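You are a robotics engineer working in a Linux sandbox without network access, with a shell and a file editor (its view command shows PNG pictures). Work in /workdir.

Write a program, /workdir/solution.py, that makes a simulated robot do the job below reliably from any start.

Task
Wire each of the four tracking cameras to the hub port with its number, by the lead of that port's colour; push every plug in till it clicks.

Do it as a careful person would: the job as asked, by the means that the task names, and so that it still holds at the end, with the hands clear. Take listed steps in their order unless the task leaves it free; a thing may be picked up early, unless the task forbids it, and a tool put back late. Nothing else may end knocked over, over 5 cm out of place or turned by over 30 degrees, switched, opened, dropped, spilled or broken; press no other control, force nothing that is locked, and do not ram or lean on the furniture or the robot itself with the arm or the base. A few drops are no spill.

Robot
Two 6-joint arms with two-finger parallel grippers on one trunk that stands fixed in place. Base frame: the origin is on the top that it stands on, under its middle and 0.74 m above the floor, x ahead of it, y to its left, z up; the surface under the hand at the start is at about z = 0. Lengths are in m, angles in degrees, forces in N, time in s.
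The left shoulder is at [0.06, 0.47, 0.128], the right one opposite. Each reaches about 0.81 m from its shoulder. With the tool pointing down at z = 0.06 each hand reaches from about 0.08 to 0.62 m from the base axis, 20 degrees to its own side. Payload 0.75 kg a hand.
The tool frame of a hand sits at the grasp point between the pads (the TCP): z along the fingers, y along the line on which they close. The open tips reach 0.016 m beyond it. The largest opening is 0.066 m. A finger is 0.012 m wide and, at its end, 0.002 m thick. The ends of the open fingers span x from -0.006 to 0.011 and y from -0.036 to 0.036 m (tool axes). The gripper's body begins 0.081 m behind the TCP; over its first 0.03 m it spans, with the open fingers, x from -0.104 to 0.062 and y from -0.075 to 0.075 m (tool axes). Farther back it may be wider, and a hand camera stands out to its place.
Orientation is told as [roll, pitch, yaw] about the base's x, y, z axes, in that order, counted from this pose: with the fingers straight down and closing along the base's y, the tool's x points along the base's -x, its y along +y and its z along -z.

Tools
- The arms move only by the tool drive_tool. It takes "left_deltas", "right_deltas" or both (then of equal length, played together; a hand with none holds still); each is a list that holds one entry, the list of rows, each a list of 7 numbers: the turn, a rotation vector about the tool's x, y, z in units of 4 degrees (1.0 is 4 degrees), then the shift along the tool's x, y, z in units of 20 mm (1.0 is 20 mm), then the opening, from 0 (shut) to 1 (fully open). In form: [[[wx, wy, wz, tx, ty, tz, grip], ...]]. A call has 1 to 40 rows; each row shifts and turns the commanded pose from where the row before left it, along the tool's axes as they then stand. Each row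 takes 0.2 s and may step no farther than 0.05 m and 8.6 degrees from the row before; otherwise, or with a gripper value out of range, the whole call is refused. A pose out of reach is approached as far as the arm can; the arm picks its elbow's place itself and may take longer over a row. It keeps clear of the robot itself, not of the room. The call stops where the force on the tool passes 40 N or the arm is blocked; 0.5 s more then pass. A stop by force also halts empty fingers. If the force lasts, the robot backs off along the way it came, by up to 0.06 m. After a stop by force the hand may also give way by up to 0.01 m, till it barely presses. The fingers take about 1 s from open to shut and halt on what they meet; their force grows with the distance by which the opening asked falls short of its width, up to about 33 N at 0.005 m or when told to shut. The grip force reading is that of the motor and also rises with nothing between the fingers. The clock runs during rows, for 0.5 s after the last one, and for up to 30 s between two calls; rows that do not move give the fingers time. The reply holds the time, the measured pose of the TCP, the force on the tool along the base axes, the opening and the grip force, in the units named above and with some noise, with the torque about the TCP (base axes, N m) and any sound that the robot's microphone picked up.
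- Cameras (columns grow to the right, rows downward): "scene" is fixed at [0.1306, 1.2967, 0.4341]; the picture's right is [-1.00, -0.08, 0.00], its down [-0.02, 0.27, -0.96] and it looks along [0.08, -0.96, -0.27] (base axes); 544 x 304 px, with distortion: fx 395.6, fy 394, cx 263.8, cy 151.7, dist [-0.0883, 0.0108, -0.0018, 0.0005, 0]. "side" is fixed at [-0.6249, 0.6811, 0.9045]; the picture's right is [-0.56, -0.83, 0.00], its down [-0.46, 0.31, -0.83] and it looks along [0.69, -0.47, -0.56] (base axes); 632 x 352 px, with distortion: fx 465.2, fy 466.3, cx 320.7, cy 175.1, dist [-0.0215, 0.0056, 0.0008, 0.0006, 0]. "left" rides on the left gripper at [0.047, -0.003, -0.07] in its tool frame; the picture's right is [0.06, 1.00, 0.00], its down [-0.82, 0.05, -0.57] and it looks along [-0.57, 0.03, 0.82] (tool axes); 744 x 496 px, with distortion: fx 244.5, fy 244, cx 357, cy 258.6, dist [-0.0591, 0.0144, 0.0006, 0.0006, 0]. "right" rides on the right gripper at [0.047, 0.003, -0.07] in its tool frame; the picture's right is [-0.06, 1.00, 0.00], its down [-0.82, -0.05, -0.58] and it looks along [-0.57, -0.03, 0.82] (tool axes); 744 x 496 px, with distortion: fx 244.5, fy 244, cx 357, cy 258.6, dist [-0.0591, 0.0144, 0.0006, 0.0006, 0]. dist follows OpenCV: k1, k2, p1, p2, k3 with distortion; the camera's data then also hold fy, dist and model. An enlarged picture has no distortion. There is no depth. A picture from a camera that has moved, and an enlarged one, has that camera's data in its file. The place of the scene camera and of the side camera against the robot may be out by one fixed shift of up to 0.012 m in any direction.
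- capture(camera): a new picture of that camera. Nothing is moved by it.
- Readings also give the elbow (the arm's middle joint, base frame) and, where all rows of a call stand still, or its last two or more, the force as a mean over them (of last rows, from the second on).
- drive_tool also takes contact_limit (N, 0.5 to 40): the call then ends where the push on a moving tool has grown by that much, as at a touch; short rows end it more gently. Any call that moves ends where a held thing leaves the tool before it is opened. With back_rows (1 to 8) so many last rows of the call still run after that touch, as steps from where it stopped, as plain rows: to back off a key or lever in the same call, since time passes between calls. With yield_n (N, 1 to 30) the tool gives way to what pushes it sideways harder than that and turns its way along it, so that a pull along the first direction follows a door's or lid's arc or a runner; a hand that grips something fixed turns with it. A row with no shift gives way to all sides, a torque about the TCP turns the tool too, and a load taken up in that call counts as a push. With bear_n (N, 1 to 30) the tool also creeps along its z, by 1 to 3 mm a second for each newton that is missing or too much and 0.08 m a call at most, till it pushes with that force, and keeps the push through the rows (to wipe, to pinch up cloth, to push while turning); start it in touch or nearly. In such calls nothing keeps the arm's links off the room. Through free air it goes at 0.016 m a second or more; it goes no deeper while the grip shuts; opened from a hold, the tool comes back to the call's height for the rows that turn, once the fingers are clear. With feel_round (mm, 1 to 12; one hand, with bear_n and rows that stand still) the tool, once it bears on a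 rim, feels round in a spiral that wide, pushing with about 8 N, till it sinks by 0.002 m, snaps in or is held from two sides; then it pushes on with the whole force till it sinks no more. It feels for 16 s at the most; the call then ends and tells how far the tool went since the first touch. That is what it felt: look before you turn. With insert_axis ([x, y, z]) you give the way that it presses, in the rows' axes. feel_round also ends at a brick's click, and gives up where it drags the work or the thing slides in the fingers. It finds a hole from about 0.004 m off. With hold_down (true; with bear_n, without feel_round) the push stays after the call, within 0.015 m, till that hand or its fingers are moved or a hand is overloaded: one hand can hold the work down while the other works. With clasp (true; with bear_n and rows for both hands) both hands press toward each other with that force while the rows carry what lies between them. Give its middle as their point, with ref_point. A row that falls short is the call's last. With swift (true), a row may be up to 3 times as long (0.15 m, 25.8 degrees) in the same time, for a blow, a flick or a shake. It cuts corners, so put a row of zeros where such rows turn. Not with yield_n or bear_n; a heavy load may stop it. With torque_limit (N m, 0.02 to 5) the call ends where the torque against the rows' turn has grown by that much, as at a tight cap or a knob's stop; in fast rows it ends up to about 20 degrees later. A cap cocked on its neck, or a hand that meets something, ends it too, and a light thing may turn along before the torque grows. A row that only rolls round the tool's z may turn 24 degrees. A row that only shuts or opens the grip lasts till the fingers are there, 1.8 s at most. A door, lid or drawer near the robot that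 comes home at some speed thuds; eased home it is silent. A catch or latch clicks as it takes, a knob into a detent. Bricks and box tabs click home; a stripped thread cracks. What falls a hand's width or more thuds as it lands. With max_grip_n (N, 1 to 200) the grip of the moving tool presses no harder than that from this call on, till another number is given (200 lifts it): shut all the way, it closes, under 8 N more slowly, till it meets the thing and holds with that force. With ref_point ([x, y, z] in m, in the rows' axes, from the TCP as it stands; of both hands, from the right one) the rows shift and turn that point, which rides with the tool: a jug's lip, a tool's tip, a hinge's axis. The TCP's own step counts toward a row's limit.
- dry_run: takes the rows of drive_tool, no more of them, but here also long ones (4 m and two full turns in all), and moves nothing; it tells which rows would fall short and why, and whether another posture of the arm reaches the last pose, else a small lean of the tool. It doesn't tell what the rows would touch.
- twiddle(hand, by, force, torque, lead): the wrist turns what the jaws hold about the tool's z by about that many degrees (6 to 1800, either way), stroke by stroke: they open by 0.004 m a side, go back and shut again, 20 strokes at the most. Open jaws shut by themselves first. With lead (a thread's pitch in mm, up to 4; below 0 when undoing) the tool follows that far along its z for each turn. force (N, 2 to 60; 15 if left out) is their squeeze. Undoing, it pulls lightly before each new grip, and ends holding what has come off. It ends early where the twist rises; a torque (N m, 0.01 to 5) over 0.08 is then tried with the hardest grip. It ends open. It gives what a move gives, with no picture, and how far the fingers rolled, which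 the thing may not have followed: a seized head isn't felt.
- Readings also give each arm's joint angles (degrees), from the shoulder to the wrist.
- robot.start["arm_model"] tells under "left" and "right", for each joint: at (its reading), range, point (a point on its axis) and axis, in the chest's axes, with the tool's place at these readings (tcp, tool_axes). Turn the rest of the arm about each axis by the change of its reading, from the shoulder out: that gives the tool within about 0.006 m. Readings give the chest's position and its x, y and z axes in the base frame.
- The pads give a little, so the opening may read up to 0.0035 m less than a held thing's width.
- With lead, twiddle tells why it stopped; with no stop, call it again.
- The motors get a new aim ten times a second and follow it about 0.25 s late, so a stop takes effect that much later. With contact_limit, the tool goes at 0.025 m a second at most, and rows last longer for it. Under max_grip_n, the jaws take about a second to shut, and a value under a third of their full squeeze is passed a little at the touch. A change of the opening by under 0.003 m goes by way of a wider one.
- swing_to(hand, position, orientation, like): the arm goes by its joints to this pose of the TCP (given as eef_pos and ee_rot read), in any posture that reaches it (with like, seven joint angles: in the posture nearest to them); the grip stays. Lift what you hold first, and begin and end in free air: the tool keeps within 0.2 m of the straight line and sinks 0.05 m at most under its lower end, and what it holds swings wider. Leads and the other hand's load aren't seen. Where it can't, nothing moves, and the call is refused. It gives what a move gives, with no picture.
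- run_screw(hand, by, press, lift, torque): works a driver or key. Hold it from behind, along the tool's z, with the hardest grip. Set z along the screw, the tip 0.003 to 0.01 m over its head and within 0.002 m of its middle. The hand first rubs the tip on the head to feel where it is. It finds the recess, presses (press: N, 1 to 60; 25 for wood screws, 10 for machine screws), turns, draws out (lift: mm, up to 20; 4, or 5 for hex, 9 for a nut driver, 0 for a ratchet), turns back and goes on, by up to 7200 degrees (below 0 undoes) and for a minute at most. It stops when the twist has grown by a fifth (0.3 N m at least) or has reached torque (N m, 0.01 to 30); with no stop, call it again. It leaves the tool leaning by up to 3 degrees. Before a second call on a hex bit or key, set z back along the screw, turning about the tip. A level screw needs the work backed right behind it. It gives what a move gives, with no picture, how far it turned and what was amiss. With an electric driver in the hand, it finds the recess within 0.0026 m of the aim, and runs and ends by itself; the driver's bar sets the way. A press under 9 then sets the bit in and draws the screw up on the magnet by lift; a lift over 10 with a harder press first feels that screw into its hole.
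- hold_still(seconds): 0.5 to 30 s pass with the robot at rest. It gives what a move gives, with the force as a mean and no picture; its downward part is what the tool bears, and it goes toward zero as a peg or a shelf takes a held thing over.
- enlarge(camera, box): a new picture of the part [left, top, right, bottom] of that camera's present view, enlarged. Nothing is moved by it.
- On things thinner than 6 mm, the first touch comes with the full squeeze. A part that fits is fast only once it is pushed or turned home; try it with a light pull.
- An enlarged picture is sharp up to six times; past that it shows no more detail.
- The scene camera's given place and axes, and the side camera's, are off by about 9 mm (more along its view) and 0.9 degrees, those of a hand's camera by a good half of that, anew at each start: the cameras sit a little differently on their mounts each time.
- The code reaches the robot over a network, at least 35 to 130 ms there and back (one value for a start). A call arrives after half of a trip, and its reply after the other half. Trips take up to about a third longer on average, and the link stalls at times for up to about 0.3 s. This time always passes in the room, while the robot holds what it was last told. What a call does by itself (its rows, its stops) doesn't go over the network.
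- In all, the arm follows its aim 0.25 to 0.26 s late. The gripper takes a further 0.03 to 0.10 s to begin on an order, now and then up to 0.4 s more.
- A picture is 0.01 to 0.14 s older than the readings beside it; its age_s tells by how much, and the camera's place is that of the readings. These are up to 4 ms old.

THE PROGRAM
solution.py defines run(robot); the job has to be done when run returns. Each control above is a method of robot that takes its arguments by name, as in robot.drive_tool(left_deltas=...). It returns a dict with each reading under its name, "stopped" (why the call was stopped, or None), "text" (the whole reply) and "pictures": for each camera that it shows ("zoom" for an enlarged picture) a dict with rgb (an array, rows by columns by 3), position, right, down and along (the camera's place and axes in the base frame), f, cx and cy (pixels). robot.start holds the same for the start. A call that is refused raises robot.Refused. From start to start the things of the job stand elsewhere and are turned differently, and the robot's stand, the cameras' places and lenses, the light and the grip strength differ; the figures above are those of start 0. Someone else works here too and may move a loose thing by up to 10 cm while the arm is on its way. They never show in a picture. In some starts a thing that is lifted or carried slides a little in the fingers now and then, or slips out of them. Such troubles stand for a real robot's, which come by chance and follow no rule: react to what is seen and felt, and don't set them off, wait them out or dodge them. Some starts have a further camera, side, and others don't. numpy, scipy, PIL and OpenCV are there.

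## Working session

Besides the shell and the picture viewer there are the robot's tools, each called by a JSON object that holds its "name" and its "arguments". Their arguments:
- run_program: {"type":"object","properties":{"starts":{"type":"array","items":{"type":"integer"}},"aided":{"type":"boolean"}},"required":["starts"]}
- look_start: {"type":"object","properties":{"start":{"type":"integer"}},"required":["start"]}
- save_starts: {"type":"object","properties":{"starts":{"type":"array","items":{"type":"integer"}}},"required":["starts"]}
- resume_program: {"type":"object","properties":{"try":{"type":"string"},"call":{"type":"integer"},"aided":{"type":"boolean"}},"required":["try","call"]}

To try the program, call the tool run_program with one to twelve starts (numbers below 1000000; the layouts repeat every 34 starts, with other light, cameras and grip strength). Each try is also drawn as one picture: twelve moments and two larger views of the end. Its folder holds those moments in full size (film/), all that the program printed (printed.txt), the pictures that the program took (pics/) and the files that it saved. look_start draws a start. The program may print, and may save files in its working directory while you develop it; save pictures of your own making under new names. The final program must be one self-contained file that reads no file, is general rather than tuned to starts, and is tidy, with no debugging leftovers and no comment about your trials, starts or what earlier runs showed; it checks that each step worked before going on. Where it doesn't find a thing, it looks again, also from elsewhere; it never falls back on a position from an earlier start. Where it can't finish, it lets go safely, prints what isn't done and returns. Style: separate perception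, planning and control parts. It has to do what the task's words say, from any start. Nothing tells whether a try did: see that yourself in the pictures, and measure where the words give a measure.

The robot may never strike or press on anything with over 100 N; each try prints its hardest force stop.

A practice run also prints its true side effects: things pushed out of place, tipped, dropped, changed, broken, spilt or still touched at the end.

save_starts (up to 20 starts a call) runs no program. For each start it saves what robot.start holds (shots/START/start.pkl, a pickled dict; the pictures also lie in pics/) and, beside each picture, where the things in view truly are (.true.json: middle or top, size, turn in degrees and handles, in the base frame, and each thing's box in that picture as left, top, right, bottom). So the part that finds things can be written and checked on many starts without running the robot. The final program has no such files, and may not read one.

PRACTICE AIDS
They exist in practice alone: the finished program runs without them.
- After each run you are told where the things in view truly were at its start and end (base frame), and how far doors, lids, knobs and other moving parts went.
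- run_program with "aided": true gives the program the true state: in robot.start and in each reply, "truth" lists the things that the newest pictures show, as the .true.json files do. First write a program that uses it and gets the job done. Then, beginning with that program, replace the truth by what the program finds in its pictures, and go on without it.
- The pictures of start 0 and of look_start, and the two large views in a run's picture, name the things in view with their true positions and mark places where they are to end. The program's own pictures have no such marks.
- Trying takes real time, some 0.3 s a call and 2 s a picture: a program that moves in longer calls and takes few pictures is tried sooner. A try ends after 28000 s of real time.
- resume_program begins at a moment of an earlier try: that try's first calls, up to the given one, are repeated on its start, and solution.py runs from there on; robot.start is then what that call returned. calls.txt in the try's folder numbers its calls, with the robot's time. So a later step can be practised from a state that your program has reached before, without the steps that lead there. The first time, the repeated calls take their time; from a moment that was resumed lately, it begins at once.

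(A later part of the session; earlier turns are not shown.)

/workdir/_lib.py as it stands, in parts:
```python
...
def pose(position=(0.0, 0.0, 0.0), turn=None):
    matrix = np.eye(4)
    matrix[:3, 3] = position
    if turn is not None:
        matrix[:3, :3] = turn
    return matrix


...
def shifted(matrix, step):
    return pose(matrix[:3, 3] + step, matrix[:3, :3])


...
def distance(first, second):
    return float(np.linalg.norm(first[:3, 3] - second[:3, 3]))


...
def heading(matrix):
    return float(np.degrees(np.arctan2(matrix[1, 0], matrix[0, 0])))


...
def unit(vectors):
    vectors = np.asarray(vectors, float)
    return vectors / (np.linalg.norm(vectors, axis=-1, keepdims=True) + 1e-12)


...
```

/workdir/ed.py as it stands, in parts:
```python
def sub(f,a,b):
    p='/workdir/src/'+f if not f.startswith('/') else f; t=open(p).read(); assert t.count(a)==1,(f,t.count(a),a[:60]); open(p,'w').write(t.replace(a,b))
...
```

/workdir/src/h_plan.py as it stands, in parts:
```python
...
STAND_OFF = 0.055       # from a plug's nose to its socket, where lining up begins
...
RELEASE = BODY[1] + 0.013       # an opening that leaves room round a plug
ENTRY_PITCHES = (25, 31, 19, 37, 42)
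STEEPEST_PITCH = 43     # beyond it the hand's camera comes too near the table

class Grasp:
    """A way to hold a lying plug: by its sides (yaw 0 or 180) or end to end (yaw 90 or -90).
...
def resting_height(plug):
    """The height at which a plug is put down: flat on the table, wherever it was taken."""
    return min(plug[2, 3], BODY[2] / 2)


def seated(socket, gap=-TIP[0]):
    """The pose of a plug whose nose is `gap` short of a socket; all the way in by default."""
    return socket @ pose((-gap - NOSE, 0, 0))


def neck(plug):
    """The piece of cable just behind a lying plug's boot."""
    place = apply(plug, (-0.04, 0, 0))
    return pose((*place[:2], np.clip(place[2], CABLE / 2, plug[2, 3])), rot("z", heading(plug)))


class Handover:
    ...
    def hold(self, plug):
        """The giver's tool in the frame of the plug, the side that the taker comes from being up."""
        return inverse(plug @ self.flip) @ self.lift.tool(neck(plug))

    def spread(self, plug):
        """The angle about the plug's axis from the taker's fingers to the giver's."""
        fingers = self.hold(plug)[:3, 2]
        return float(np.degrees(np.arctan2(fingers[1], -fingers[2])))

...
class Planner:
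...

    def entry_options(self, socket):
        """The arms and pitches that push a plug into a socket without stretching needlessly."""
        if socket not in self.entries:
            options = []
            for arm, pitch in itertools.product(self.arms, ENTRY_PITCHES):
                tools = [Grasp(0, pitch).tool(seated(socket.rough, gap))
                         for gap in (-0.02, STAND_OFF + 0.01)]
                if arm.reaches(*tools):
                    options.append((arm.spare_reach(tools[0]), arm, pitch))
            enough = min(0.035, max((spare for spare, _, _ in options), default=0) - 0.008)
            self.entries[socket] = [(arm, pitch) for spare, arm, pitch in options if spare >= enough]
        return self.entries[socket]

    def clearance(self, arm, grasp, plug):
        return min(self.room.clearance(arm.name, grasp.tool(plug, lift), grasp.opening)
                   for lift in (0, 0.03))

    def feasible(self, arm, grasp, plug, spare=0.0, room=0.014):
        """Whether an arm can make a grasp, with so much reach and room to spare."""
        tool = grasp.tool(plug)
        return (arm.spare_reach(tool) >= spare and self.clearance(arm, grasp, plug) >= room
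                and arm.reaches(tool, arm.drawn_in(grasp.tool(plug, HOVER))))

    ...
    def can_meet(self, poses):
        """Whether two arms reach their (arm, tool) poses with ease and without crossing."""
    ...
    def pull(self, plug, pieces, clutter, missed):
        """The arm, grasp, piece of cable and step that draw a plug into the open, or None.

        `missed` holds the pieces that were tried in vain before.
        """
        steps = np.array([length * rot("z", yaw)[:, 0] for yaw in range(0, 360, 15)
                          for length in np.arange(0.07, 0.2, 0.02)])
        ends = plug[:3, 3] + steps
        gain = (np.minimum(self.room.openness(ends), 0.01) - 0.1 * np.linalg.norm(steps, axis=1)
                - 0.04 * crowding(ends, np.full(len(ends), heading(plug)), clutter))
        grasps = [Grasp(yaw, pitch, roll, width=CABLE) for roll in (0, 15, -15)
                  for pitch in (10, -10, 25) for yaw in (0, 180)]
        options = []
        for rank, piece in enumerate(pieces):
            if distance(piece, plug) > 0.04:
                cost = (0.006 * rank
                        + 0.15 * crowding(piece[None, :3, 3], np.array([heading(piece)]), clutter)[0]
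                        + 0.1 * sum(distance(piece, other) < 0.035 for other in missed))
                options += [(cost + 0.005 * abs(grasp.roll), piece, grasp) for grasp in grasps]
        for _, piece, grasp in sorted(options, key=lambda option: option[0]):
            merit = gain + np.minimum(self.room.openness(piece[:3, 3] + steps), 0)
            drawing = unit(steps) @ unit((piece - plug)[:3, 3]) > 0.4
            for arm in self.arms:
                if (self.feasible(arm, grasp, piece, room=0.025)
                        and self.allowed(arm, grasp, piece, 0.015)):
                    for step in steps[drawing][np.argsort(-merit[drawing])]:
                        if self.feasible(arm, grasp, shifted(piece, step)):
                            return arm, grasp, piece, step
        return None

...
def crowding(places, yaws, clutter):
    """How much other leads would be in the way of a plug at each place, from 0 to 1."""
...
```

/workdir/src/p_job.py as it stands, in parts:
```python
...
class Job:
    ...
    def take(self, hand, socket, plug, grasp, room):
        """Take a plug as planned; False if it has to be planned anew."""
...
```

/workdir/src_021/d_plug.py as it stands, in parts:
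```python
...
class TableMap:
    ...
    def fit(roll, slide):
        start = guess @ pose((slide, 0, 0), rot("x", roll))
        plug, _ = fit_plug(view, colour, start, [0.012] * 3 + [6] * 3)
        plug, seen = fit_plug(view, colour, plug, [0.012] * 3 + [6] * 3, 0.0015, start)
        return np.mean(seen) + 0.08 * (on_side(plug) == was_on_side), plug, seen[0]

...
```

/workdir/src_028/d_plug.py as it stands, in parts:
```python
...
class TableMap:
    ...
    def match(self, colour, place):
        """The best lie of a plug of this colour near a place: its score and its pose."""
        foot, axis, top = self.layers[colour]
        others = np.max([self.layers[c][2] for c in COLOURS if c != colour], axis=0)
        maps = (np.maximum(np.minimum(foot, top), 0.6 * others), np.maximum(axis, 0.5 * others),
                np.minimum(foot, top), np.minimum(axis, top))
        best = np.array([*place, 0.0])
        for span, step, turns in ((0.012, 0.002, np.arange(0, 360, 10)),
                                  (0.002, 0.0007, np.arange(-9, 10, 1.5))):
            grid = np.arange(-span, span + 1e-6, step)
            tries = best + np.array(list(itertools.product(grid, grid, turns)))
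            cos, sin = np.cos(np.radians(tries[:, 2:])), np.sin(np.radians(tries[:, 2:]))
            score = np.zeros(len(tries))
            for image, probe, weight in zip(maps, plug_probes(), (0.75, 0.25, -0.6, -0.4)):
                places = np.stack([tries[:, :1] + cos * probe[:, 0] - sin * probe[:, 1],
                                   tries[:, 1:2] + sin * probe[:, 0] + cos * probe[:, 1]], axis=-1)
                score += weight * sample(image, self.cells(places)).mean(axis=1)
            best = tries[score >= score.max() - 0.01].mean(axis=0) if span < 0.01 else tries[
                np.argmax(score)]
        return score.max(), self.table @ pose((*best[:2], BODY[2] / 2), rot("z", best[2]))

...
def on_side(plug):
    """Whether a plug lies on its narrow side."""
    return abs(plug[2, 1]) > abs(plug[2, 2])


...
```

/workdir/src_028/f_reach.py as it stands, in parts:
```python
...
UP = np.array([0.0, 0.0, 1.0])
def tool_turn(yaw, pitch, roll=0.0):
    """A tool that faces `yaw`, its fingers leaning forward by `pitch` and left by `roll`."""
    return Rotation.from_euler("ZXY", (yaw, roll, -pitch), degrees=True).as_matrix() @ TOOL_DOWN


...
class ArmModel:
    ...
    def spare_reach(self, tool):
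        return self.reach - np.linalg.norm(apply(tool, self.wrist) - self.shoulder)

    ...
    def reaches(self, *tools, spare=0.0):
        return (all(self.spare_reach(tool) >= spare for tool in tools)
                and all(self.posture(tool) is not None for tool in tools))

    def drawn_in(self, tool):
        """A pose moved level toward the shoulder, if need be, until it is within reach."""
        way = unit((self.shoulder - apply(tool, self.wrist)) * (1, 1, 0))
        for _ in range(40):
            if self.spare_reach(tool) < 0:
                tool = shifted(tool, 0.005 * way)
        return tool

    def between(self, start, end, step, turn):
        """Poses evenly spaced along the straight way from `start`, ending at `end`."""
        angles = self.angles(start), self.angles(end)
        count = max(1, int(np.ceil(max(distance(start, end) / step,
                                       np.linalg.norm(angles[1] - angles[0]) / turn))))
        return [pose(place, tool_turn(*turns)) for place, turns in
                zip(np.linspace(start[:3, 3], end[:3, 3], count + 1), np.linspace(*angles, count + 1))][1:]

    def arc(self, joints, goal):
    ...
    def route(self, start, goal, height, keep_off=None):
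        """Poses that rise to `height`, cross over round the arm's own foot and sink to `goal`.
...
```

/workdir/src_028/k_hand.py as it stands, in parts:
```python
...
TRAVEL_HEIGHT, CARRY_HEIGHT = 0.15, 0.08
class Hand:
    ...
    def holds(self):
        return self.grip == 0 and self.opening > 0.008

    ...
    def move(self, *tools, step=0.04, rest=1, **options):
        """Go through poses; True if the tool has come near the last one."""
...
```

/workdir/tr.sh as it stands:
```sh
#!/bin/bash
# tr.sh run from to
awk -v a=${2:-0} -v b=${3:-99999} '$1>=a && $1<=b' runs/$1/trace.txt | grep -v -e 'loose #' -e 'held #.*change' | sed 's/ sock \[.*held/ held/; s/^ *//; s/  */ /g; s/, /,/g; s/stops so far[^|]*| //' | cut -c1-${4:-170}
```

```bash
cd /workdir && awk 'length>100{print FILENAME":"FNR": "$0}' src/*.py
```

```text
src/c_socket.py:78:         socket = shifted(socket, ray * ((guess - socket)[:3, 3] @ guess[:3, 0]) / (ray @ guess[:3, 0]))
src/d_plug.py:103:         tops = np.argwhere((depth > 4.0) & (depth < 14) & (depth >= cv2.dilate(depth, np.ones((17, 17)))))
src/d_plug.py:183:     """The pose of a lying plug, however it is rolled, and the share of its outline that was seen."""
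src/d_plug.py:190:     _, plug, seen = max(clear or fits, key=lambda fit: fit[0] + 0.06 * (on_side(fit[1]) == was_on_side)
src/f_reach.py:97:                 zip(np.linspace(start[:3, 3], end[:3, 3], count + 1), np.linspace(*angles, count + 1))][1:]
src/f_reach.py:123:             way.append(self.drawn_in(shifted(tool, max(radius - np.linalg.norm(out), 0) * unit(out))))
src/g_room.py:38:         for _, colour, place in sorted((np.linalg.norm(socket[:3, 3] - eye), colour, tuple(socket[:3, 3]))
src/g_room.py:62:     sections = np.array([(-0.003, 0.008, half + 0.003, 0.0165), (-0.015, 0.015, half + 0.018, -0.015),
src/g_room.py:103:         gaps = [np.maximum(np.linalg.norm(points[:, :2] - middle, axis=1) - radius, points[:, 2] - top)
src/h_plan.py:78:         """The giver's tool in the frame of the plug, the side that the taker comes from being up."""
src/h_plan.py:109:             self.entries[socket] = [(arm, pitch) for spare, arm, pitch in options if spare >= enough]
src/h_plan.py:173:                 if (98 < abs(plan.spread(plug)) < 150 and self.feasible(giver, plan.lift, neck(plug))
src/h_plan.py:187:             if self.can_meet([(plan.giver, meeting @ plan.hold(plug)), (plan.taker, plan.take(meeting)),
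src/h_plan.py:202:                 and all(self.room.clearance(arm.name, tool, RELEASE) > 0.025 for arm, tool in poses))
src/h_plan.py:220:                         + 0.15 * crowding(piece[None, :3, 3], np.array([heading(piece)]), clutter)[0]
src/h_plan.py:246:         places, yaw = np.c_[x.ravel(), y.ravel(), np.full(x.size, resting_height(plug))], yaw.ravel()
src/h_plan.py:283:                 ends = [p.pose for p in loose if p is not plug] + [s.rough for s in sockets if s.filled]
src/k_hand.py:130:         return self.move(*self.arm.route(self.tool, goal, CARRY_HEIGHT, rail.keep_off)) and self.holds()
src/k_hand.py:147:         return self.move(shifted(self.tool, length * unit(UP - self.tool[:3, 2])), step=0.02, rest=0)
src/p_job.py:70:             if all(p.colour != plug.colour or distance(p.pose, plug.pose) > 0.06 for p in self.plugs):
```

```bash
cd /workdir && cat > /tmp/e4.py <<'EOF'
from ed import *
sub('c_socket.py','''        socket = shifted(socket, ray * ((guess - socket)[:3, 3] @ guess[:3, 0]) / (ray @ guess[:3, 0]))
''','''        way = guess[:3, 0]
        socket = shifted(socket, ray * ((guess - socket)[:3, 3] @ way) / (ray @ way))
''')
sub('d_plug.py','''        tops = np.argwhere((depth > 4.0) & (depth < 14) & (depth >= cv2.dilate(depth, np.ones((17, 17)))))
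''','''        crest = depth >= cv2.dilate(depth, np.ones((17, 17)))
        tops = np.argwhere(crest & (depth > 4.0) & (depth < 14))
''')
sub('d_plug.py','"""The pose of a lying plug, however it is rolled, and the share of its outline that was seen."""','"""The pose of a lying plug, however it is rolled, and the share of its outline seen."""')
sub('d_plug.py','''    _, plug, seen = max(clear or fits, key=lambda fit: fit[0] + 0.06 * (on_side(fit[1]) == was_on_side)
                        + 0.03 * (fit[1][2, 2] > 0.98))
''','''    _, plug, seen = max(clear or fits, key=lambda fit: (
        fit[0] + 0.06 * (on_side(fit[1]) == was_on_side) + 0.03 * (fit[1][2, 2] > 0.98)))
''')
sub('d_plug.py','''            best = tries[score >= score.max() - 0.01].mean(axis=0) if span < 0.01 else tries[
                np.argmax(score)]
''','''            best = (tries[np.argmax(score)] if span > 0.01
                    else tries[score >= score.max() - 0.01].mean(axis=0))
''')
sub('f_reach.py','''        return [pose(place, tool_turn(*turns)) for place, turns in
                zip(np.linspace(start[:3, 3], end[:3, 3], count + 1), np.linspace(*angles, count + 1))][1:]
''','''        places = np.linspace(start[:3, 3], end[:3, 3], count + 1)
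        return [pose(place, tool_turn(*turns))
                for place, turns in zip(places, np.linspace(*angles, count + 1))][1:]
''')
sub('f_reach.py','''            way.append(self.drawn_in(shifted(tool, max(radius - np.linalg.norm(out), 0) * unit(out))))
''','''            tool = shifted(tool, max(radius - np.linalg.norm(out), 0) * unit(out))
            way.append(self.drawn_in(tool))
''')
sub('g_room.py','''        for _, colour, place in sorted((np.linalg.norm(socket[:3, 3] - eye), colour, tuple(socket[:3, 3]))
                                       for eye, finds in pictures for colour, socket in finds):
''','''        sightings = [(np.linalg.norm(socket[:3, 3] - eye), colour, tuple(socket[:3, 3]))
                     for eye, finds in pictures for colour, socket in finds]
        for _, colour, place in sorted(sightings):
''')
sub('g_room.py','''    sections = np.array([(-0.003, 0.008, half + 0.003, 0.0165), (-0.015, 0.015, half + 0.018, -0.015),
''','''    sections = np.array([(-0.003, 0.008, half + 0.003, 0.0165),
                         (-0.015, 0.015, half + 0.018, -0.015),
''')
sub('g_room.py','''        gaps = [np.maximum(np.linalg.norm(points[:, :2] - middle, axis=1) - radius, points[:, 2] - top)
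                for middle, radius, top in self.posts]
''','''        gaps = [np.maximum(np.linalg.norm(points[:, :2] - middle, axis=1) - radius,
                           points[:, 2] - top) for middle, radius, top in self.posts]
''')
sub('h_plan.py','''"""The giver's tool in the frame of the plug, the side that the taker comes from being up."""''','''"""The giver's tool in the plug's frame, the side that the taker comes from being up."""''')
sub('h_plan.py','''ENTRY_PITCHES = (25, 31, 19, 37, 42)
''','''ENTRY_PITCHES = (25, 31, 19, 37)
''')
between('h_plan.py','    def entry_options(','    def clearance(','''    def entering(self, socket, pitches):
        """Those arms and pitches that get a plug into a socket, each with its spare reach."""
        options = []
        for arm, pitch in itertools.product(self.arms, pitches):
            tools = [Grasp(0, pitch).tool(seated(socket.rough, gap))
                     for gap in (-0.02, STAND_OFF + 0.01)]
            if arm.reaches(*tools):
                options.append((arm.spare_reach(tools[0]), arm, pitch))
        return options

    def entry_options(self, socket):
        """The arms and pitches that push a plug into a socket without stretching needlessly."""
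        if socket not in self.entries:
            options = (self.entering(socket, ENTRY_PITCHES)
                       or self.entering(socket, [STEEPEST_PITCH]))
            enough = min(0.035, max((spare for spare, _, _ in options), default=0) - 0.008)
            self.entries[socket] = [option[1:] for option in options if option[0] >= enough]
        return self.entries[socket]

''')
sub('h_plan.py','STEEPEST_PITCH = 43 ','STEEPEST_PITCH = 42 ')
sub('h_plan.py','''                if (98 < abs(plan.spread(plug)) < 150 and self.feasible(giver, plan.lift, neck(plug))
''','''                if (98 < abs(plan.spread(plug)) < 150
                        and self.feasible(giver, plan.lift, neck(plug))
''')
sub('h_plan.py','''            if self.can_meet([(plan.giver, meeting @ plan.hold(plug)), (plan.taker, plan.take(meeting)),
''','''            if self.can_meet([(plan.giver, meeting @ plan.hold(plug)),
                              (plan.taker, plan.take(meeting)),
''')
sub('h_plan.py','''                and all(self.room.clearance(arm.name, tool, RELEASE) > 0.025 for arm, tool in poses))
''','''                and all(self.room.clearance(arm.name, tool, RELEASE) > 0.025
                        for arm, tool in poses))
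''')
sub('h_plan.py','''                cost = (0.006 * rank
                        + 0.15 * crowding(piece[None, :3, 3], np.array([heading(piece)]), clutter)[0]
''','''                crowded, = crowding(piece[None, :3, 3], [heading(piece)], clutter)
                cost = (0.006 * rank + 0.15 * crowded
''')
sub('h_plan.py','''        places, yaw = np.c_[x.ravel(), y.ravel(), np.full(x.size, resting_height(plug))], yaw.ravel()
''','''        places = np.c_[x.ravel(), y.ravel(), np.full(x.size, resting_height(plug))]
        yaw = yaw.ravel()
''')
sub('h_plan.py','''                ends = [p.pose for p in loose if p is not plug] + [s.rough for s in sockets if s.filled]
''','''                ends = ([p.pose for p in loose if p is not plug]
                        + [s.rough for s in sockets if s.filled])
''')
sub('k_hand.py','''        return self.move(*self.arm.route(self.tool, goal, CARRY_HEIGHT, rail.keep_off)) and self.holds()
''','''        way = self.arm.route(self.tool, goal, CARRY_HEIGHT, rail.keep_off)
        return self.move(*way) and self.holds()
''')
sub('k_hand.py','''        return self.move(shifted(self.tool, length * unit(UP - self.tool[:3, 2])), step=0.02, rest=0)
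''','''        away = unit(UP - self.tool[:3, 2])
        return self.move(shifted(self.tool, length * away), step=0.02, rest=0)
''')
sub('p_job.py','''            if all(p.colour != plug.colour or distance(p.pose, plug.pose) > 0.06 for p in self.plugs):
''','''            if all(distance(p.pose, plug.pose) > 0.06
                   for p in self.plugs if p.colour == plug.colour):
''')
EOF
python3 /tmp/e4.py; awk 'length>100{print FILENAME":"FNR": "$0}' src/*.py; python3 mk.py dbg.py && python3 -c "import solution"; cp -r src src_033
```

```text
(no output)
```

{"name": "run_program", "arguments": {"starts": [58,59,40,49,48,51,42,56,45,60]}}

```text
start 58: the program ran to its end; ended at 707 s after 487 calls; force stops 0; side effects: none; picture: runs/033_start58/film.png
truly, at the start (base frame, m): blue lead middle [0.243, -0.146, 0.003]; blue plug middle [0.263, 0.171, 0.008], turned 5.0 degrees; blue plug middle [0.174, -0.457, 0.008], turned 172.0 degrees; red lead middle [0.135, 0.075, 0.003]; red plug middle [0.181, 0.393, 0.008], turned -8.0 degrees; red plug middle [0.093, -0.244, 0.008], turned 172.0 degrees; green lead middle [0.217, -0.051, 0.004]; green plug middle [0.2, 0.266, 0.008], turned 2.0 degrees; green plug middle [0.259, -0.364, 0.008], turned -166.0 degrees; yellow lead middle [0.301, 0.008, 0.003]; yellow plug middle [0.313, 0.329, 0.008], turned -1.0 degrees; yellow plug middle [0.283, -0.312, 0.008], turned 177.0 degrees
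truly, at the end (base frame, m): blue lead middle [0.26, -0.047, 0.015]; blue plug middle [0.361, -0.055, 0.035], turned -90.0 degrees; blue plug middle [0.361, -0.195, 0.034], turned -90.0 degrees; red lead middle [0.276, 0.075, 0.02]; red plug middle [0.361, 0.235, 0.034], turned -90.0 degrees; red plug middle [0.361, 0.095, 0.035], turned -90.0 degrees; green lead middle [0.229, 0.168, 0.013]; green plug middle [0.361, 0.365, 0.034], turned -90.0 degrees; green plug middle [0.361, -0.005, 0.035], turned -90.0 degrees; yellow lead middle [0.22, -0.13, 0.011]; yellow plug middle [0.361, 0.045, 0.034], turned -90.0 degrees; yellow plug middle [0.361, -0.325, 0.034], turned -90.0 degrees
{'search': 1, 'take': 21, 'in': 8, 'pull': 2, 'down': 6, 'closefail': 1, 'badhold': 1}

start 59: the program ran to its end; ended at 538 s after 435 calls; force stops 2, the hardest at 40 N; side effects: none; picture: runs/033_start59/film.png
truly, at the start (base frame, m): blue lead middle [0.196, 0.054, 0.003]; blue plug middle [0.171, 0.375, 0.008], turned 5.0 degrees; blue plug middle [0.221, -0.266, 0.008], turned -175.0 degrees; red lead middle [0.244, 0.177, 0.003]; red plug middle [0.193, 0.495, 0.008], turned 9.0 degrees; red plug middle [0.298, -0.139, 0.008], turned -171.0 degrees; green lead middle [0.384, 0.215, 0.003]; green plug middle [0.343, 0.533, 0.008], turned 7.0 degrees; green plug middle [0.439, -0.101, 0.008], turned -179.0 degrees; yellow lead middle [0.403, 0.067, 0.004]; yellow plug middle [0.413, 0.382, 0.008], turned 8.0 degrees; yellow plug middle [0.369, -0.249, 0.008], turned 176.0 degrees
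truly, at the end (base frame, m): blue lead middle [0.297, -0.083, 0.015]; blue plug middle [0.461, -0.005, 0.034], turned -90.0 degrees; blue plug middle [0.461, -0.145, 0.034], turned -89.0 degrees; red lead middle [0.278, 0.076, 0.01]; red plug middle [0.462, 0.285, 0.034], turned -90.0 degrees; red plug middle [0.256, -0.229, 0.008], turned -167.0 degrees; green lead middle [0.32, 0.228, 0.012]; green plug middle [0.462, 0.415, 0.034], turned -90.0 degrees; green plug middle [0.461, 0.045, 0.034], turned -90.0 degrees; yellow lead middle [0.318, -0.084, 0.013]; yellow plug middle [0.461, 0.095, 0.034], turned -90.0 degrees; yellow plug middle [0.461, -0.274, 0.034], turned -91.0 degrees
Not done: the red lead has 1 of its 2 plugs in.
{'search': 1, 'pull': 31, 'take': 10, 'short': 2, 'down': 2, 'in': 7, 'forcestop': 2, 'touch': 1}

start 40: the program ran to its end; ended at 646 s after 448 calls; force stops 0; side effects: none; picture: runs/033_start40/film.png
truly, at the start (base frame, m): blue lead middle [0.252, -0.047, 0.003]; blue plug middle [0.24, 0.274, 0.008], turned 2.0 degrees; blue plug middle [0.264, -0.368, 0.008], turned -178.0 degrees; red lead middle [0.379, 0.22, 0.004]; red plug middle [0.407, 0.54, 0.008], turned -5.0 degrees; red plug middle [0.38, -0.097, 0.008], turned -172.0 degrees; green lead middle [0.343, -0.036, 0.003]; green plug middle [0.341, 0.282, 0.008], turned -4.0 degrees; green plug middle [0.352, -0.356, 0.008], turned -178.0 degrees; yellow lead middle [0.408, 0.101, 0.003]; yellow plug middle [0.447, 0.421, 0.008], turned -7.0 degrees; yellow plug middle [0.366, -0.217, 0.008], turned 169.0 degrees
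truly, at the end (base frame, m): blue lead middle [0.297, -0.079, 0.014]; blue plug middle [0.461, -0.004, 0.035], turned -91.0 degrees; blue plug middle [0.461, -0.145, 0.034], turned -90.0 degrees; red lead middle [0.361, 0.152, 0.022]; red plug middle [0.461, 0.285, 0.034], turned -91.0 degrees; red plug middle [0.461, 0.145, 0.035], turned -89.0 degrees; green lead middle [0.32, 0.23, 0.012]; green plug middle [0.461, 0.415, 0.034], turned -90.0 degrees; green plug middle [0.461, 0.045, 0.034], turned -91.0 degrees; yellow lead middle [0.319, -0.085, 0.013]; yellow plug middle [0.461, 0.095, 0.034], turned -90.0 degrees; yellow plug middle [0.461, -0.275, 0.034], turned -90.0 degrees
{'search': 1, 'take': 23, 'down': 6, 'in': 8}

start 49: the program ran to its end; ended at 1177 s after 799 calls; force stops 0; side effects: none; picture: runs/033_start49/film.png
truly, at the start (base frame, m): blue lead middle [0.26, -0.052, 0.003]; blue plug middle [0.289, 0.261, 0.008], turned -17.0 degrees; blue plug middle [0.242, -0.368, 0.008], turned 173.0 degrees; red lead middle [0.327, 0.147, 0.003]; red plug middle [0.35, 0.466, 0.008], turned -4.0 degrees; red plug middle [0.301, -0.168, 0.008], turned -177.0 degrees; green lead middle [0.358, 0.043, 0.004]; green plug middle [0.266, 0.336, 0.008], turned 5.0 degrees; green plug middle [0.382, -0.266, 0.008], turned 170.0 degrees; yellow lead middle [0.294, 0.024, 0.005]; yellow plug middle [0.317, 0.34, 0.008], turned 5.0 degrees; yellow plug middle [0.333, -0.281, 0.008], turned -149.0 degrees
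truly, at the end (base frame, m): blue lead middle [0.172, -0.054, 0.011]; blue plug middle [0.151, 0.053, 0.01], turned -62.0 degrees; blue plug middle [0.411, -0.195, 0.034], turned -90.0 degrees; red lead middle [0.21, 0.156, 0.024]; red plug middle [0.411, 0.235, 0.035], turned -90.0 degrees; red plug middle [0.303, 0.087, 0.064], turned -34.0 degrees; green lead middle [0.283, 0.156, 0.027]; green plug middle [0.411, 0.364, 0.034], turned -86.0 degrees; green plug middle [0.411, -0.005, 0.034], turned -89.0 degrees; yellow lead middle [0.293, -0.093, 0.026]; yellow plug middle [0.411, 0.046, 0.034], turned -92.0 degrees; yellow plug middle [0.411, -0.324, 0.034], turned -91.0 degrees
Not done: the red lead has 1 of its 2 plugs in.
Not done: the blue lead has 1 of its 2 plugs in.
{'search': 2, 'take': 62, 'in': 8, 'down': 12, 'touch': 1, 'badhold': 2, 'covered': 2, 'pull': 9, 'closefail': 2, 'trapped': 1, 'handfail': 3, 'thud': 1, 'short': 2, 'pop': 2, 'seatgap': 2, 'again': 2}

start 48: the program ran to its end; ended at 531 s after 425 calls; force stops 1, the hardest at 40 N; side effects: none; picture: runs/033_start48/film.png
truly, at the start (base frame, m): blue lead middle [0.128, 0.024, 0.003]; blue plug middle [0.072, 0.341, 0.008], turned 10.0 degrees; blue plug middle [0.184, -0.292, 0.008], turned -170.0 degrees; red lead middle [0.187, -0.048, 0.003]; red plug middle [0.15, 0.271, 0.008], turned 7.0 degrees; red plug middle [0.227, -0.367, 0.008], turned -173.0 degrees; green lead middle [0.25, 0.018, 0.003]; green plug middle [0.23, 0.339, 0.008], turned 4.0 degrees; green plug middle [0.271, -0.303, 0.008], turned -176.0 degrees; yellow lead middle [0.329, -0.023, 0.003]; yellow plug middle [0.295, 0.297, 0.008], turned 6.0 degrees; yellow plug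 middle [0.362, -0.342, 0.008], turned -174.0 degrees
truly, at the end (base frame, m): blue lead middle [0.251, -0.149, 0.015]; blue plug middle [0.411, -0.105, 0.034], turned -90.0 degrees; blue plug middle [0.411, -0.245, 0.034], turned -90.0 degrees; red lead middle [0.25, 0.125, 0.014]; red plug middle [0.411, 0.185, 0.034], turned -90.0 degrees; red plug middle [0.411, 0.045, 0.034], turned -90.0 degrees; green lead middle [0.269, 0.133, 0.012]; green plug middle [0.411, 0.315, 0.034], turned -90.0 degrees; green plug middle [0.411, -0.055, 0.034], turned -90.0 degrees; yellow lead middle [0.267, -0.189, 0.013]; yellow plug middle [0.411, -0.005, 0.034], turned -90.0 degrees; yellow plug middle [0.411, -0.375, 0.034], turned -90.0 degrees
{'search': 1, 'take': 14, 'down': 3, 'in': 8, 'touch': 2, 'forcestop': 1}

start 51: the program ran to its end; ended at 916 s after 652 calls; force stops 4, the hardest at 40 N; side effects: none; picture: runs/033_start51/film.png
truly, at the start (base frame, m): blue lead middle [0.183, -0.035, 0.003]; blue plug middle [0.217, 0.285, 0.008], turned -6.0 degrees; blue plug middle [0.148, -0.355, 0.008], turned 174.0 degrees; red lead middle [0.304, 0.088, 0.003]; red plug middle [0.258, 0.406, 0.008], turned 8.0 degrees; red plug middle [0.352, -0.23, 0.008], turned -172.0 degrees; green lead middle [0.443, 0.101, 0.003]; green plug middle [0.47, 0.421, 0.008], turned -5.0 degrees; green plug middle [0.419, -0.22, 0.008], turned 175.0 degrees; yellow lead middle [0.392, -0.148, 0.003]; yellow plug middle [0.429, 0.171, 0.008], turned -7.0 degrees; yellow plug middle [0.354, -0.467, 0.008], turned 173.0 degrees
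truly, at the end (base frame, m): blue lead middle [0.313, -0.129, 0.014]; blue plug middle [0.461, -0.105, 0.034], turned -91.0 degrees; blue plug middle [0.461, -0.245, 0.034], turned -90.0 degrees; red lead middle [0.311, 0.048, 0.018]; red plug middle [0.461, 0.185, 0.034], turned -90.0 degrees; red plug middle [0.307, -0.195, 0.01], turned 159.0 degrees; green lead middle [0.334, 0.117, 0.012]; green plug middle [0.461, 0.315, 0.034], turned -90.0 degrees; green plug middle [0.461, -0.055, 0.034], turned -90.0 degrees; yellow lead middle [0.309, -0.15, 0.009]; yellow plug middle [0.339, 0.149, 0.008], turned -37.0 degrees; yellow plug middle [0.461, -0.375, 0.034], turned -90.0 degrees
Stopped, as the robot refused a call: row 1 steps farther than a row can; nothing moved
Not done: the red lead has 1 of its 2 plugs in.
Not done: the yellow lead has 1 of its 2 plugs in.
Not sure: a red plug was not seen to be all the way in.
Not sure: a blue plug was not seen to be all the way in.
{'search': 4, 'take': 20, 'down': 7, 'in': 8, 'touch': 1, 'forcestop': 4, 'short': 4, 'seatgap': 4, 'again': 4, 'pop': 2, 'pull': 29, 'pullfail': 1, 'out': 1, 'thud': 1}

start 42: the program ran to its end; ended at 627 s after 458 calls; force stops 2, the hardest at 40 N; side effects: none; picture: runs/033_start42/film.png
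truly, at the start (base frame, m): blue lead middle [0.183, 0.092, 0.003]; blue plug middle [0.207, 0.412, 0.008], turned -4.0 degrees; blue plug middle [0.158, -0.229, 0.008], turned 176.0 degrees; red lead middle [0.396, 0.16, 0.003]; red plug middle [0.38, 0.482, 0.008], turned 3.0 degrees; red plug middle [0.416, -0.16, 0.008], turned -177.0 degrees; green lead middle [0.445, -0.05, 0.003]; green plug middle [0.431, 0.271, 0.008], turned 7.0 degrees; green plug middle [0.453, -0.372, 0.008], turned -178.0 degrees; yellow lead middle [0.417, 0.027, 0.003]; yellow plug middle [0.411, 0.349, 0.008], turned 1.0 degrees; yellow plug middle [0.424, -0.294, 0.008], turned -180.0 degrees
truly, at the end (base frame, m): blue lead middle [0.297, -0.13, 0.013]; blue plug middle [0.461, -0.055, 0.034], turned -90.0 degrees; blue plug middle [0.461, -0.195, 0.034], turned -90.0 degrees; red lead middle [0.363, 0.197, 0.014]; red plug middle [0.462, 0.235, 0.034], turned -90.0 degrees; red plug middle [0.461, 0.095, 0.034], turned -90.0 degrees; green lead middle [0.334, 0.152, 0.013]; green plug middle [0.461, 0.365, 0.034], turned -90.0 degrees; green plug middle [0.461, -0.005, 0.034], turned -90.0 degrees; yellow lead middle [0.336, -0.104, 0.014]; yellow plug middle [0.461, 0.045, 0.034], turned -91.0 degrees; yellow plug middle [0.461, -0.325, 0.034], turned -90.0 degrees
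{'search': 1, 'take': 20, 'down': 5, 'in': 8, 'forcestop': 2, 'seatunseen': 1, 'again': 1}

start 56: the program ran to its end; ended at 507 s after 413 calls; force stops 1, the hardest at 40 N; side effects: none; picture: runs/033_start56/film.png
truly, at the start (base frame, m): blue lead middle [0.175, -0.064, 0.003]; blue plug middle [0.139, 0.255, 0.008], turned 7.0 degrees; blue plug middle [0.212, -0.384, 0.008], turned -173.0 degrees; red lead middle [0.275, 0.142, 0.004]; red plug middle [0.289, 0.456, 0.008], turned -3.0 degrees; red plug middle [0.219, -0.166, 0.008], turned 173.0 degrees; green lead middle [0.259, 0.09, 0.004]; green plug middle [0.218, 0.408, 0.008], turned 7.0 degrees; green plug middle [0.298, -0.229, 0.012], turned -173.0 degrees; yellow lead middle [0.311, -0.055, 0.003]; yellow plug middle [0.341, 0.266, 0.008], turned -6.0 degrees; yellow plug middle [0.278, -0.374, 0.008], turned 174.0 degrees
truly, at the end (base frame, m): blue lead middle [0.248, -0.108, 0.015]; blue plug middle [0.411, -0.055, 0.034], turned -90.0 degrees; blue plug middle [0.411, -0.195, 0.034], turned -90.0 degrees; red lead middle [0.255, 0.18, 0.014]; red plug middle [0.411, 0.236, 0.034], turned -92.0 degrees; red plug middle [0.411, 0.095, 0.035], turned -90.0 degrees; green lead middle [0.267, 0.173, 0.014]; green plug middle [0.411, 0.365, 0.034], turned -90.0 degrees; green plug middle [0.411, -0.005, 0.034], turned -90.0 degrees; yellow lead middle [0.268, -0.138, 0.012]; yellow plug middle [0.411, 0.045, 0.034], turned -90.0 degrees; yellow plug middle [0.411, -0.325, 0.034], turned -90.0 degrees
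{'search': 1, 'take': 16, 'in': 8, 'touch': 1, 'forcestop': 1, 'badhold': 2, 'down': 3}

start 45: the program ran to its end; ended at 649 s after 449 calls; force stops 2, the hardest at 40 N; side effects: none; picture: runs/033_start45/film.png
truly, at the start (base frame, m): blue lead middle [0.311, 0.075, 0.004]; blue plug middle [0.334, 0.395, 0.008], turned -3.0 degrees; blue plug middle [0.252, -0.239, 0.008], turned 160.0 degrees; red lead middle [0.283, -0.116, 0.003]; red plug middle [0.249, 0.199, 0.008], turned -1.0 degrees; red plug middle [0.327, -0.431, 0.008], turned -173.0 degrees; green lead middle [0.414, 0.094, 0.004]; green plug middle [0.427, 0.411, 0.008], turned 2.0 degrees; green plug middle [0.362, -0.22, 0.008], turned 171.0 degrees; yellow lead middle [0.435, -0.084, 0.003]; yellow plug middle [0.403, 0.226, 0.008], turned 20.0 degrees; yellow plug middle [0.427, -0.401, 0.008], turned -176.0 degrees
truly, at the end (base frame, m): blue lead middle [0.296, -0.183, 0.015]; blue plug middle [0.461, -0.105, 0.035], turned -90.0 degrees; blue plug middle [0.461, -0.245, 0.034], turned -90.0 degrees; red lead middle [0.375, 0.011, 0.029]; red plug middle [0.461, 0.184, 0.034], turned -88.0 degrees; red plug middle [0.461, 0.045, 0.034], turned -90.0 degrees; green lead middle [0.321, 0.124, 0.011]; green plug middle [0.461, 0.315, 0.034], turned -90.0 degrees; green plug middle [0.461, -0.055, 0.034], turned -90.0 degrees; yellow lead middle [0.318, -0.197, 0.012]; yellow plug middle [0.461, -0.005, 0.034], turned -90.0 degrees; yellow plug middle [0.461, -0.375, 0.034], turned -90.0 degrees
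{'search': 1, 'take': 19, 'in': 8, 'down': 4, 'forcestop': 2, 'miss': 1, 'seatunseen': 2, 'again': 1}

start 60: the program ran to its end; ended at 1134 s after 783 calls; force stops 0; side effects: none; picture: runs/033_start60/film.png
truly, at the start (base frame, m): blue lead middle [0.091, -0.017, 0.003]; blue plug middle [0.104, 0.304, 0.008], turned -2.0 degrees; blue plug middle [0.078, -0.339, 0.008], turned 178.0 degrees; red lead middle [0.211, 0.177, 0.003]; red plug middle [0.23, 0.498, 0.008], turned -3.0 degrees; red plug middle [0.194, -0.144, 0.008], turned 177.0 degrees; green lead middle [0.31, -0.041, 0.003]; green plug middle [0.325, 0.28, 0.008], turned -3.0 degrees; green plug middle [0.297, -0.362, 0.008], turned 177.0 degrees; yellow lead middle [0.268, 0.068, 0.003]; yellow plug middle [0.289, 0.389, 0.008], turned -4.0 degrees; yellow plug middle [0.245, -0.252, 0.008], turned 176.0 degrees
truly, at the end (base frame, m): blue lead middle [0.199, -0.051, 0.012]; blue plug middle [0.36, -0.004, 0.034], turned -93.0 degrees; blue plug middle [0.361, -0.144, 0.034], turned -91.0 degrees; red lead middle [0.2, 0.227, 0.015]; red plug middle [0.361, 0.285, 0.034], turned -90.0 degrees; red plug middle [0.361, 0.145, 0.035], turned -89.0 degrees; green lead middle [0.221, 0.211, 0.012]; green plug middle [0.361, 0.415, 0.034], turned -90.0 degrees; green plug middle [0.361, 0.045, 0.034], turned -91.0 degrees; yellow lead middle [0.285, -0.047, 0.013]; yellow plug middle [0.361, 0.095, 0.034], turned -90.0 degrees; yellow plug middle [0.175, -0.098, 0.009], turned -60.0 degrees
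Not done: the yellow lead has 1 of its 2 plugs in.
{'search': 1, 'take': 39, 'down': 13, 'in': 7, 'pull': 3, 'touch': 2, 'out': 1, 'gripfail': 1, 'handfail': 8, 'closefail': 1, 'short': 2, 'seatunseen': 2, 'again': 1}
```

```bash
cd /workdir; echo == 59; ./tr.sh 033_start59 380 999 170 | grep -vE 'sight|msock|enter|bear|held' | head -50
```

```text
== 59
393 c302 ! left the left tool went since the first touch: [0.0092,-0.0001,-0.0015] | heard: snap | stopped in row 2 (left hand): the force on the tool passed its limit at
393 c302 home True [13.4,-1.0,-3.1]
396 c305 sockets #90 []
396 c305 TASK red socket y 150 plug [491.9,258.7,7.5] [0,0,-89] gap -23 tries 11 
396 c305 shift None
399 c307 pull 15 None
399 c307 TASK red socket y 150 plug [491.9,258.7,7.5] [0,0,-89] gap -23 tries 12 
399 c307 shift None
401 c309 pull 11 None
401 c309 TASK red socket y 150 plug [491.9,258.7,7.5] [0,0,-89] gap -23 tries 13 
401 c309 shift None
403 c311 pull 5 None
403 c311 TASK red socket y 150 plug [491.9,258.7,7.5] [0,0,-89] gap -23 tries 14 
403 c311 shift None
405 c313 pull 8 None
405 c313 TASK red socket y 150 plug [491.9,258.7,7.5] [0,0,-89] gap -23 tries 15 
405 c313 shift None
407 c315 pull 7 None
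407 c315 TASK red socket y 150 plug [491.9,258.7,7.5] [0,0,-89] gap -23 tries 16 
407 c315 shift None
408 c317 pull 4 None
408 c317 TASK red socket y 288 plug [208.6,504.1,7.5] [0,0,96] gap 258 tries 0 
412 c320 sockets #97 [('r',477,285,33)]
412 c321 TASK red socket y 288 plug [208.6,504.1,7.5] [0,0,96] gap 258 tries 0 
412 c335 shift None
417 c345 pull 34 ('left','grasp(0,25,0)','[191.8,364.7,3.0] [0,0,85]',[0.08,-0.08,0.0])
423 c347 piece #100 [208.0,363.1,3.0] [0,0,87]
425 c349 piece #101 [208.3,364.1,3.0] [0,0,87]
428 c352 ! left stopped in row 3 (left hand): LIMIT
430 c353 shut 0.0033
438 c359 set down [283.6,281.0,25.2] [179,26,-93]
438 c359 pulled True
442 c361 TASK red socket y 288 plug [251.4,417.8,7.5] [0,0,108] gap 216 tries 1 
442 c362 take left grasp(0,25,0) clear 58
448 c364 lying #103 red [254.4,417.4,7.7] [0,1,108] 0.86
450 c367 lying #104 red [255.2,415.9,8.8] [1,1,108] 0.89
454 c370 ! left stopped in row 3 (left hand): LIMIT
454 c370 closed in True [-0.2,-1.3,-0.1]
455 c371 shut 0.0159
477 c390 home True [14.0,-0.5,-2.4]
479 c393 sockets #109 []
479 c393 TASK red socket y 150 plug [491.9,258.7,7.5] [0,0,-89] gap -23 tries 17 
479 c393 shift None
482 c395 pull 16 None
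482 c395 TASK red socket y 150 plug [491.9,258.7,7.5] [0,0,-89] gap -23 tries 18 
482 c395 shift None
484 c397 pull 21 None
484 c397 TASK red socket y 150 plug [491.9,258.7,7.5] [0,0,-89] gap -23 tries 19 
484 c397 shift None
487 c399 pull 18 None
```

```bash
cd /workdir && echo == 51; ./tr.sh 033_start51 0 999 150 | grep -E 'TASK|shift|HANDED|pull|FAIL|home|cover|TRAP|False|pop|AGAIN|passed|SEAT|short|thud|OUT|Trace|SEARCH' | awk '!/pull 0 None/' | head -110
```

```text
== 51
59 c32 SEARCHED []
59 c32 TASK green socket y 308 plug [468.1,408.5,7.5] [0,0,88] gap -1 tries 0 
59 c32 shift ('left','grasp(180,38,0)','[360.0,280.0,7.5] [0,0,88]')
87 c51 TASK green socket y 308 plug [360.0,280.0,7.5] [0,0,88] gap 108 tries 1 
92 c54 TASK green socket y 308 plug [360.0,280.0,7.5] [0,0,88] gap 108 tries 1 
97 c56 TASK green socket y 308 plug [328.4,387.2,0.4] [-2,-2,99] gap 138 tries 2 
129 c81 home True [14.2,-0.7,-3.6]
131 c84 TASK green socket y -54 plug [433.5,-225.6,7.5] [0,0,-93] gap 44 tries 0 
131 c84 shift ('right','grasp(90,28,0)','[360.0,-200.0,7.5] [0,0,-93]')
157 c103 TASK green socket y -54 plug [312.0,-184.0,7.5] [0,0,-93] gap 165 tries 1 
160 c106 TASK green socket y -54 plug [312.0,-184.0,7.5] [0,0,-93] gap 165 tries 1 
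194 c132 enter False 7 [-6.2,0.4,1.1] [-1.7,-1.6,-0.6] [0.5,0.8,0.2] [1.4,1.1,-0.2] [1.7,1.9,-0.7]
214 c150 home True [14.9,-1.5,-1.9]
216 c153 TASK yellow socket y 11 plug [432.4,154.3,7.5] [0,0,85] gap 38 tries 0 
216 c153 shift ('left','grasp(-90,28,0)','[360.0,40.0,7.5] [0,0,28]')
226 c158 TASK yellow socket y 11 plug [377.1,156.9,7.5] [0,0,98] gap 93 tries 1 
229 c161 TASK yellow socket y 11 plug [377.1,156.9,7.5] [0,0,98] gap 93 tries 1 
273 c190 ! left the left tool went since the first touch: [0.0074,-0.0019,-0.002] | stopped in row 2 (left hand): the force on the tool passed its lim
275 c191 home True [16.3,-4.9,-7.4]
278 c194 TASK blue socket y -239 plug [165.1,-351.6,7.5] [0,0,-98] gap 315 tries 0 
285 c199 TASK blue socket y -239 plug [165.1,-351.6,7.5] [0,0,-98] gap 315 tries 0 
291 c202 TASK blue socket y -239 plug [156.9,-358.3,-3.0] [2,-3,-94] gap 323 tries 1 
323 c229 home True [10.3,-1.1,-0.6]
325 c232 TASK yellow socket y -369 plug [364.9,-475.7,7.5] [0,0,-95] gap 118 tries 0 
327 c235 TASK yellow socket y -369 plug [364.9,-475.7,7.5] [0,0,-95] gap 118 tries 0 
364 c262 home True [13.8,-0.9,-1.9]
366 c265 TASK blue socket y -102 plug [210.0,271.8,7.5] [0,0,83] gap 258 tries 0 
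366 c265 shift ('left','grasp(0,25,0)','[220.0,180.0,7.5] [0,0,83]')
390 c284 TASK blue socket y -102 plug [220.0,180.0,3.7] [0,0,83] gap 250 tries 1 
398 c288 TASK blue socket y -102 plug [220.0,180.0,3.7] [0,0,83] gap 250 tries 1 
403 c290 TASK blue socket y -102 plug [224.0,190.3,6.5] [-2,-1,76] gap 246 tries 2 
418 c301 ! move short right [383.3,-94.1,77.6] [179,36,-180] wanted [386.7,-95.1,52.3] [180,33,-180]
426 c309 TASK blue socket y -102 plug [371.6,-80.3,7.5] [0,0,1] gap 104 tries 3 
454 c335 home True [14.3,-0.7,-1.9]
456 c338 TASK red socket y 40 plug [365.1,-234.5,7.5] [0,0,-83] gap 113 tries 0 
456 c338 shift ('right','grasp(0,25,15)','[340.0,-120.0,7.5] [0,0,-55]')
461 c340 TASK red socket y 40 plug [316.8,-227.2,7.5] [5,0,-94] gap 161 tries 1 
461 c340 shift ('right','grasp(0,25,0)','[300.0,-120.0,7.5] [0,0,-94]')
483 c358 TASK red socket y 40 plug [260.0,-120.0,5.8] [0,0,-94] gap 216 tries 2 
492 c362 TASK red socket y 40 plug [260.0,-120.0,5.8] [0,0,-94] gap 216 tries 2 
528 c387 home True [14.6,-1.6,-2.2]
531 c390 TASK red socket y 180 plug [254.1,392.6,7.5] [0,0,98] gap 212 tries 0 
534 c394 TASK red socket y 180 plug [254.1,392.6,7.5] [0,0,98] gap 212 tries 0 
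539 c397 TASK red socket y 180 plug [211.0,516.7,-1.0] [-2,1,133] gap 253 tries 1 
573 c426 home True [14.9,-1.0,-1.8]
579 c431 SEAT #117 yellow -5 2.0
581 c433 SEAT #118 red 43 0.3
584 c435 SEAT #119 red 184 0.2
587 c437 SEAT #120 green 315 0.3
593 c440 SEAT #121 yellow -365 0.5
596 c442 SEAT #122 blue -229 0.6
599 c444 SEAT #123 blue -93 0.3
601 c446 SEAT #124 green -42 0.4
619 c456 PUSHED AGAIN yellow True 4
620 c458 SEAT #125 yellow -5 5.8
623 c460 SEAT #126 red 43 0.3
626 c462 SEAT #127 red 184 0.2
628 c464 SEAT #128 green 315 0.4
634 c467 SEAT #129 yellow -365 0.5
637 c469 SEAT #130 blue -229 0.7
639 c471 SEAT #131 blue -93 0.4
642 c473 SEAT #132 green -42 0.5
655 c479 ! left heard: pop
658 c482 PUSHED AGAIN yellow False 4
692 c502 SEARCHED []
692 c502 TASK yellow socket y 11 plug [445.4,0.3,7.5] [0,0,7] gap 28 tries 2 
692 c502 shift None
694 c504 pull 17 ('left','grasp(180,25,0)','[380.8,-8.6,3.0] [0,0,-175]',[-0.1,0.06,0.0])
707 c513 ! move short left [311.3,61.1,28.3] [-179,27,-171] wanted [278.8,49.3,37.5] [-178,26,-173]
712 c518 ! left heard: pop
712 c518 ! move short left [277.0,57.0,54.1] [179,25,-173] wanted [295.8,55.5,73.1] [-178,26,-171]
712 c518 pulled False
712 c518 TASK yellow socket y 11 plug [445.4,0.3,7.5] [0,0,7] gap 28 tries 3 
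712 c518 shift None
715 c520 pull 4 None
715 c520 TASK yellow socket y 11 plug [445.4,0.3,7.5] [0,0,7] gap 28 tries 4 
715 c520 shift None
717 c522 pull 5 None
717 c522 TASK yellow socket y 11 plug [445.4,0.3,7.5] [0,0,7] gap 28 tries 5 
717 c522 shift None
718 c524 pull 3 None
718 c524 TASK yellow socket y 11 plug [445.4,0.3,7.5] [0,0,7] gap 28 tries 6 
718 c524 shift None
720 c526 pull 3 None
720 c526 TASK yellow socket y 11 plug [445.4,0.3,7.5] [0,0,7] gap 28 tries 7 
720 c526 shift None
721 c528 pull 6 None
721 c528 TASK yellow socket y 11 plug [445.4,0.3,7.5] [0,0,7] gap 28 tries 8 
721 c528 shift None
723 c530 pull 1 None
723 c530 TASK yellow socket y 11 plug [445.4,0.3,7.5] [0,0,7] gap 28 tries 9 
723 c530 shift None
724 c532 pull 3 None
724 c532 TASK yellow socket y 11 plug [445.4,0.3,7.5] [0,0,7] gap 28 tries 10 
724 c532 shift None
726 c534 pull 3 None
726 c534 TASK yellow socket y 11 plug [445.4,0.3,7.5] [0,0,7] gap 28 tries 11 
726 c534 shift None
727 c536 pull 4 None
727 c536 TASK yellow socket y 11 plug [445.4,0.3,7.5] [0,0,7] gap 28 tries 12 
727 c536 shift None
729 c538 pull 1 None
729 c538 TASK yellow socket y 11 plug [445.4,0.3,7.5] [0,0,7] gap 28 tries 13 
729 c538 shift None
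730 c540 pull 1 None
730 c540 TASK yellow socket y 11 plug [445.4,0.3,7.5] [0,0,7] gap 28 tries 14 
730 c540 shift None
732 c542 pull 2 None
732 c542 TASK yellow socket y 11 plug [445.4,0.3,7.5] [0,0,7] gap 28 tries 15 
732 c542 shift None
```

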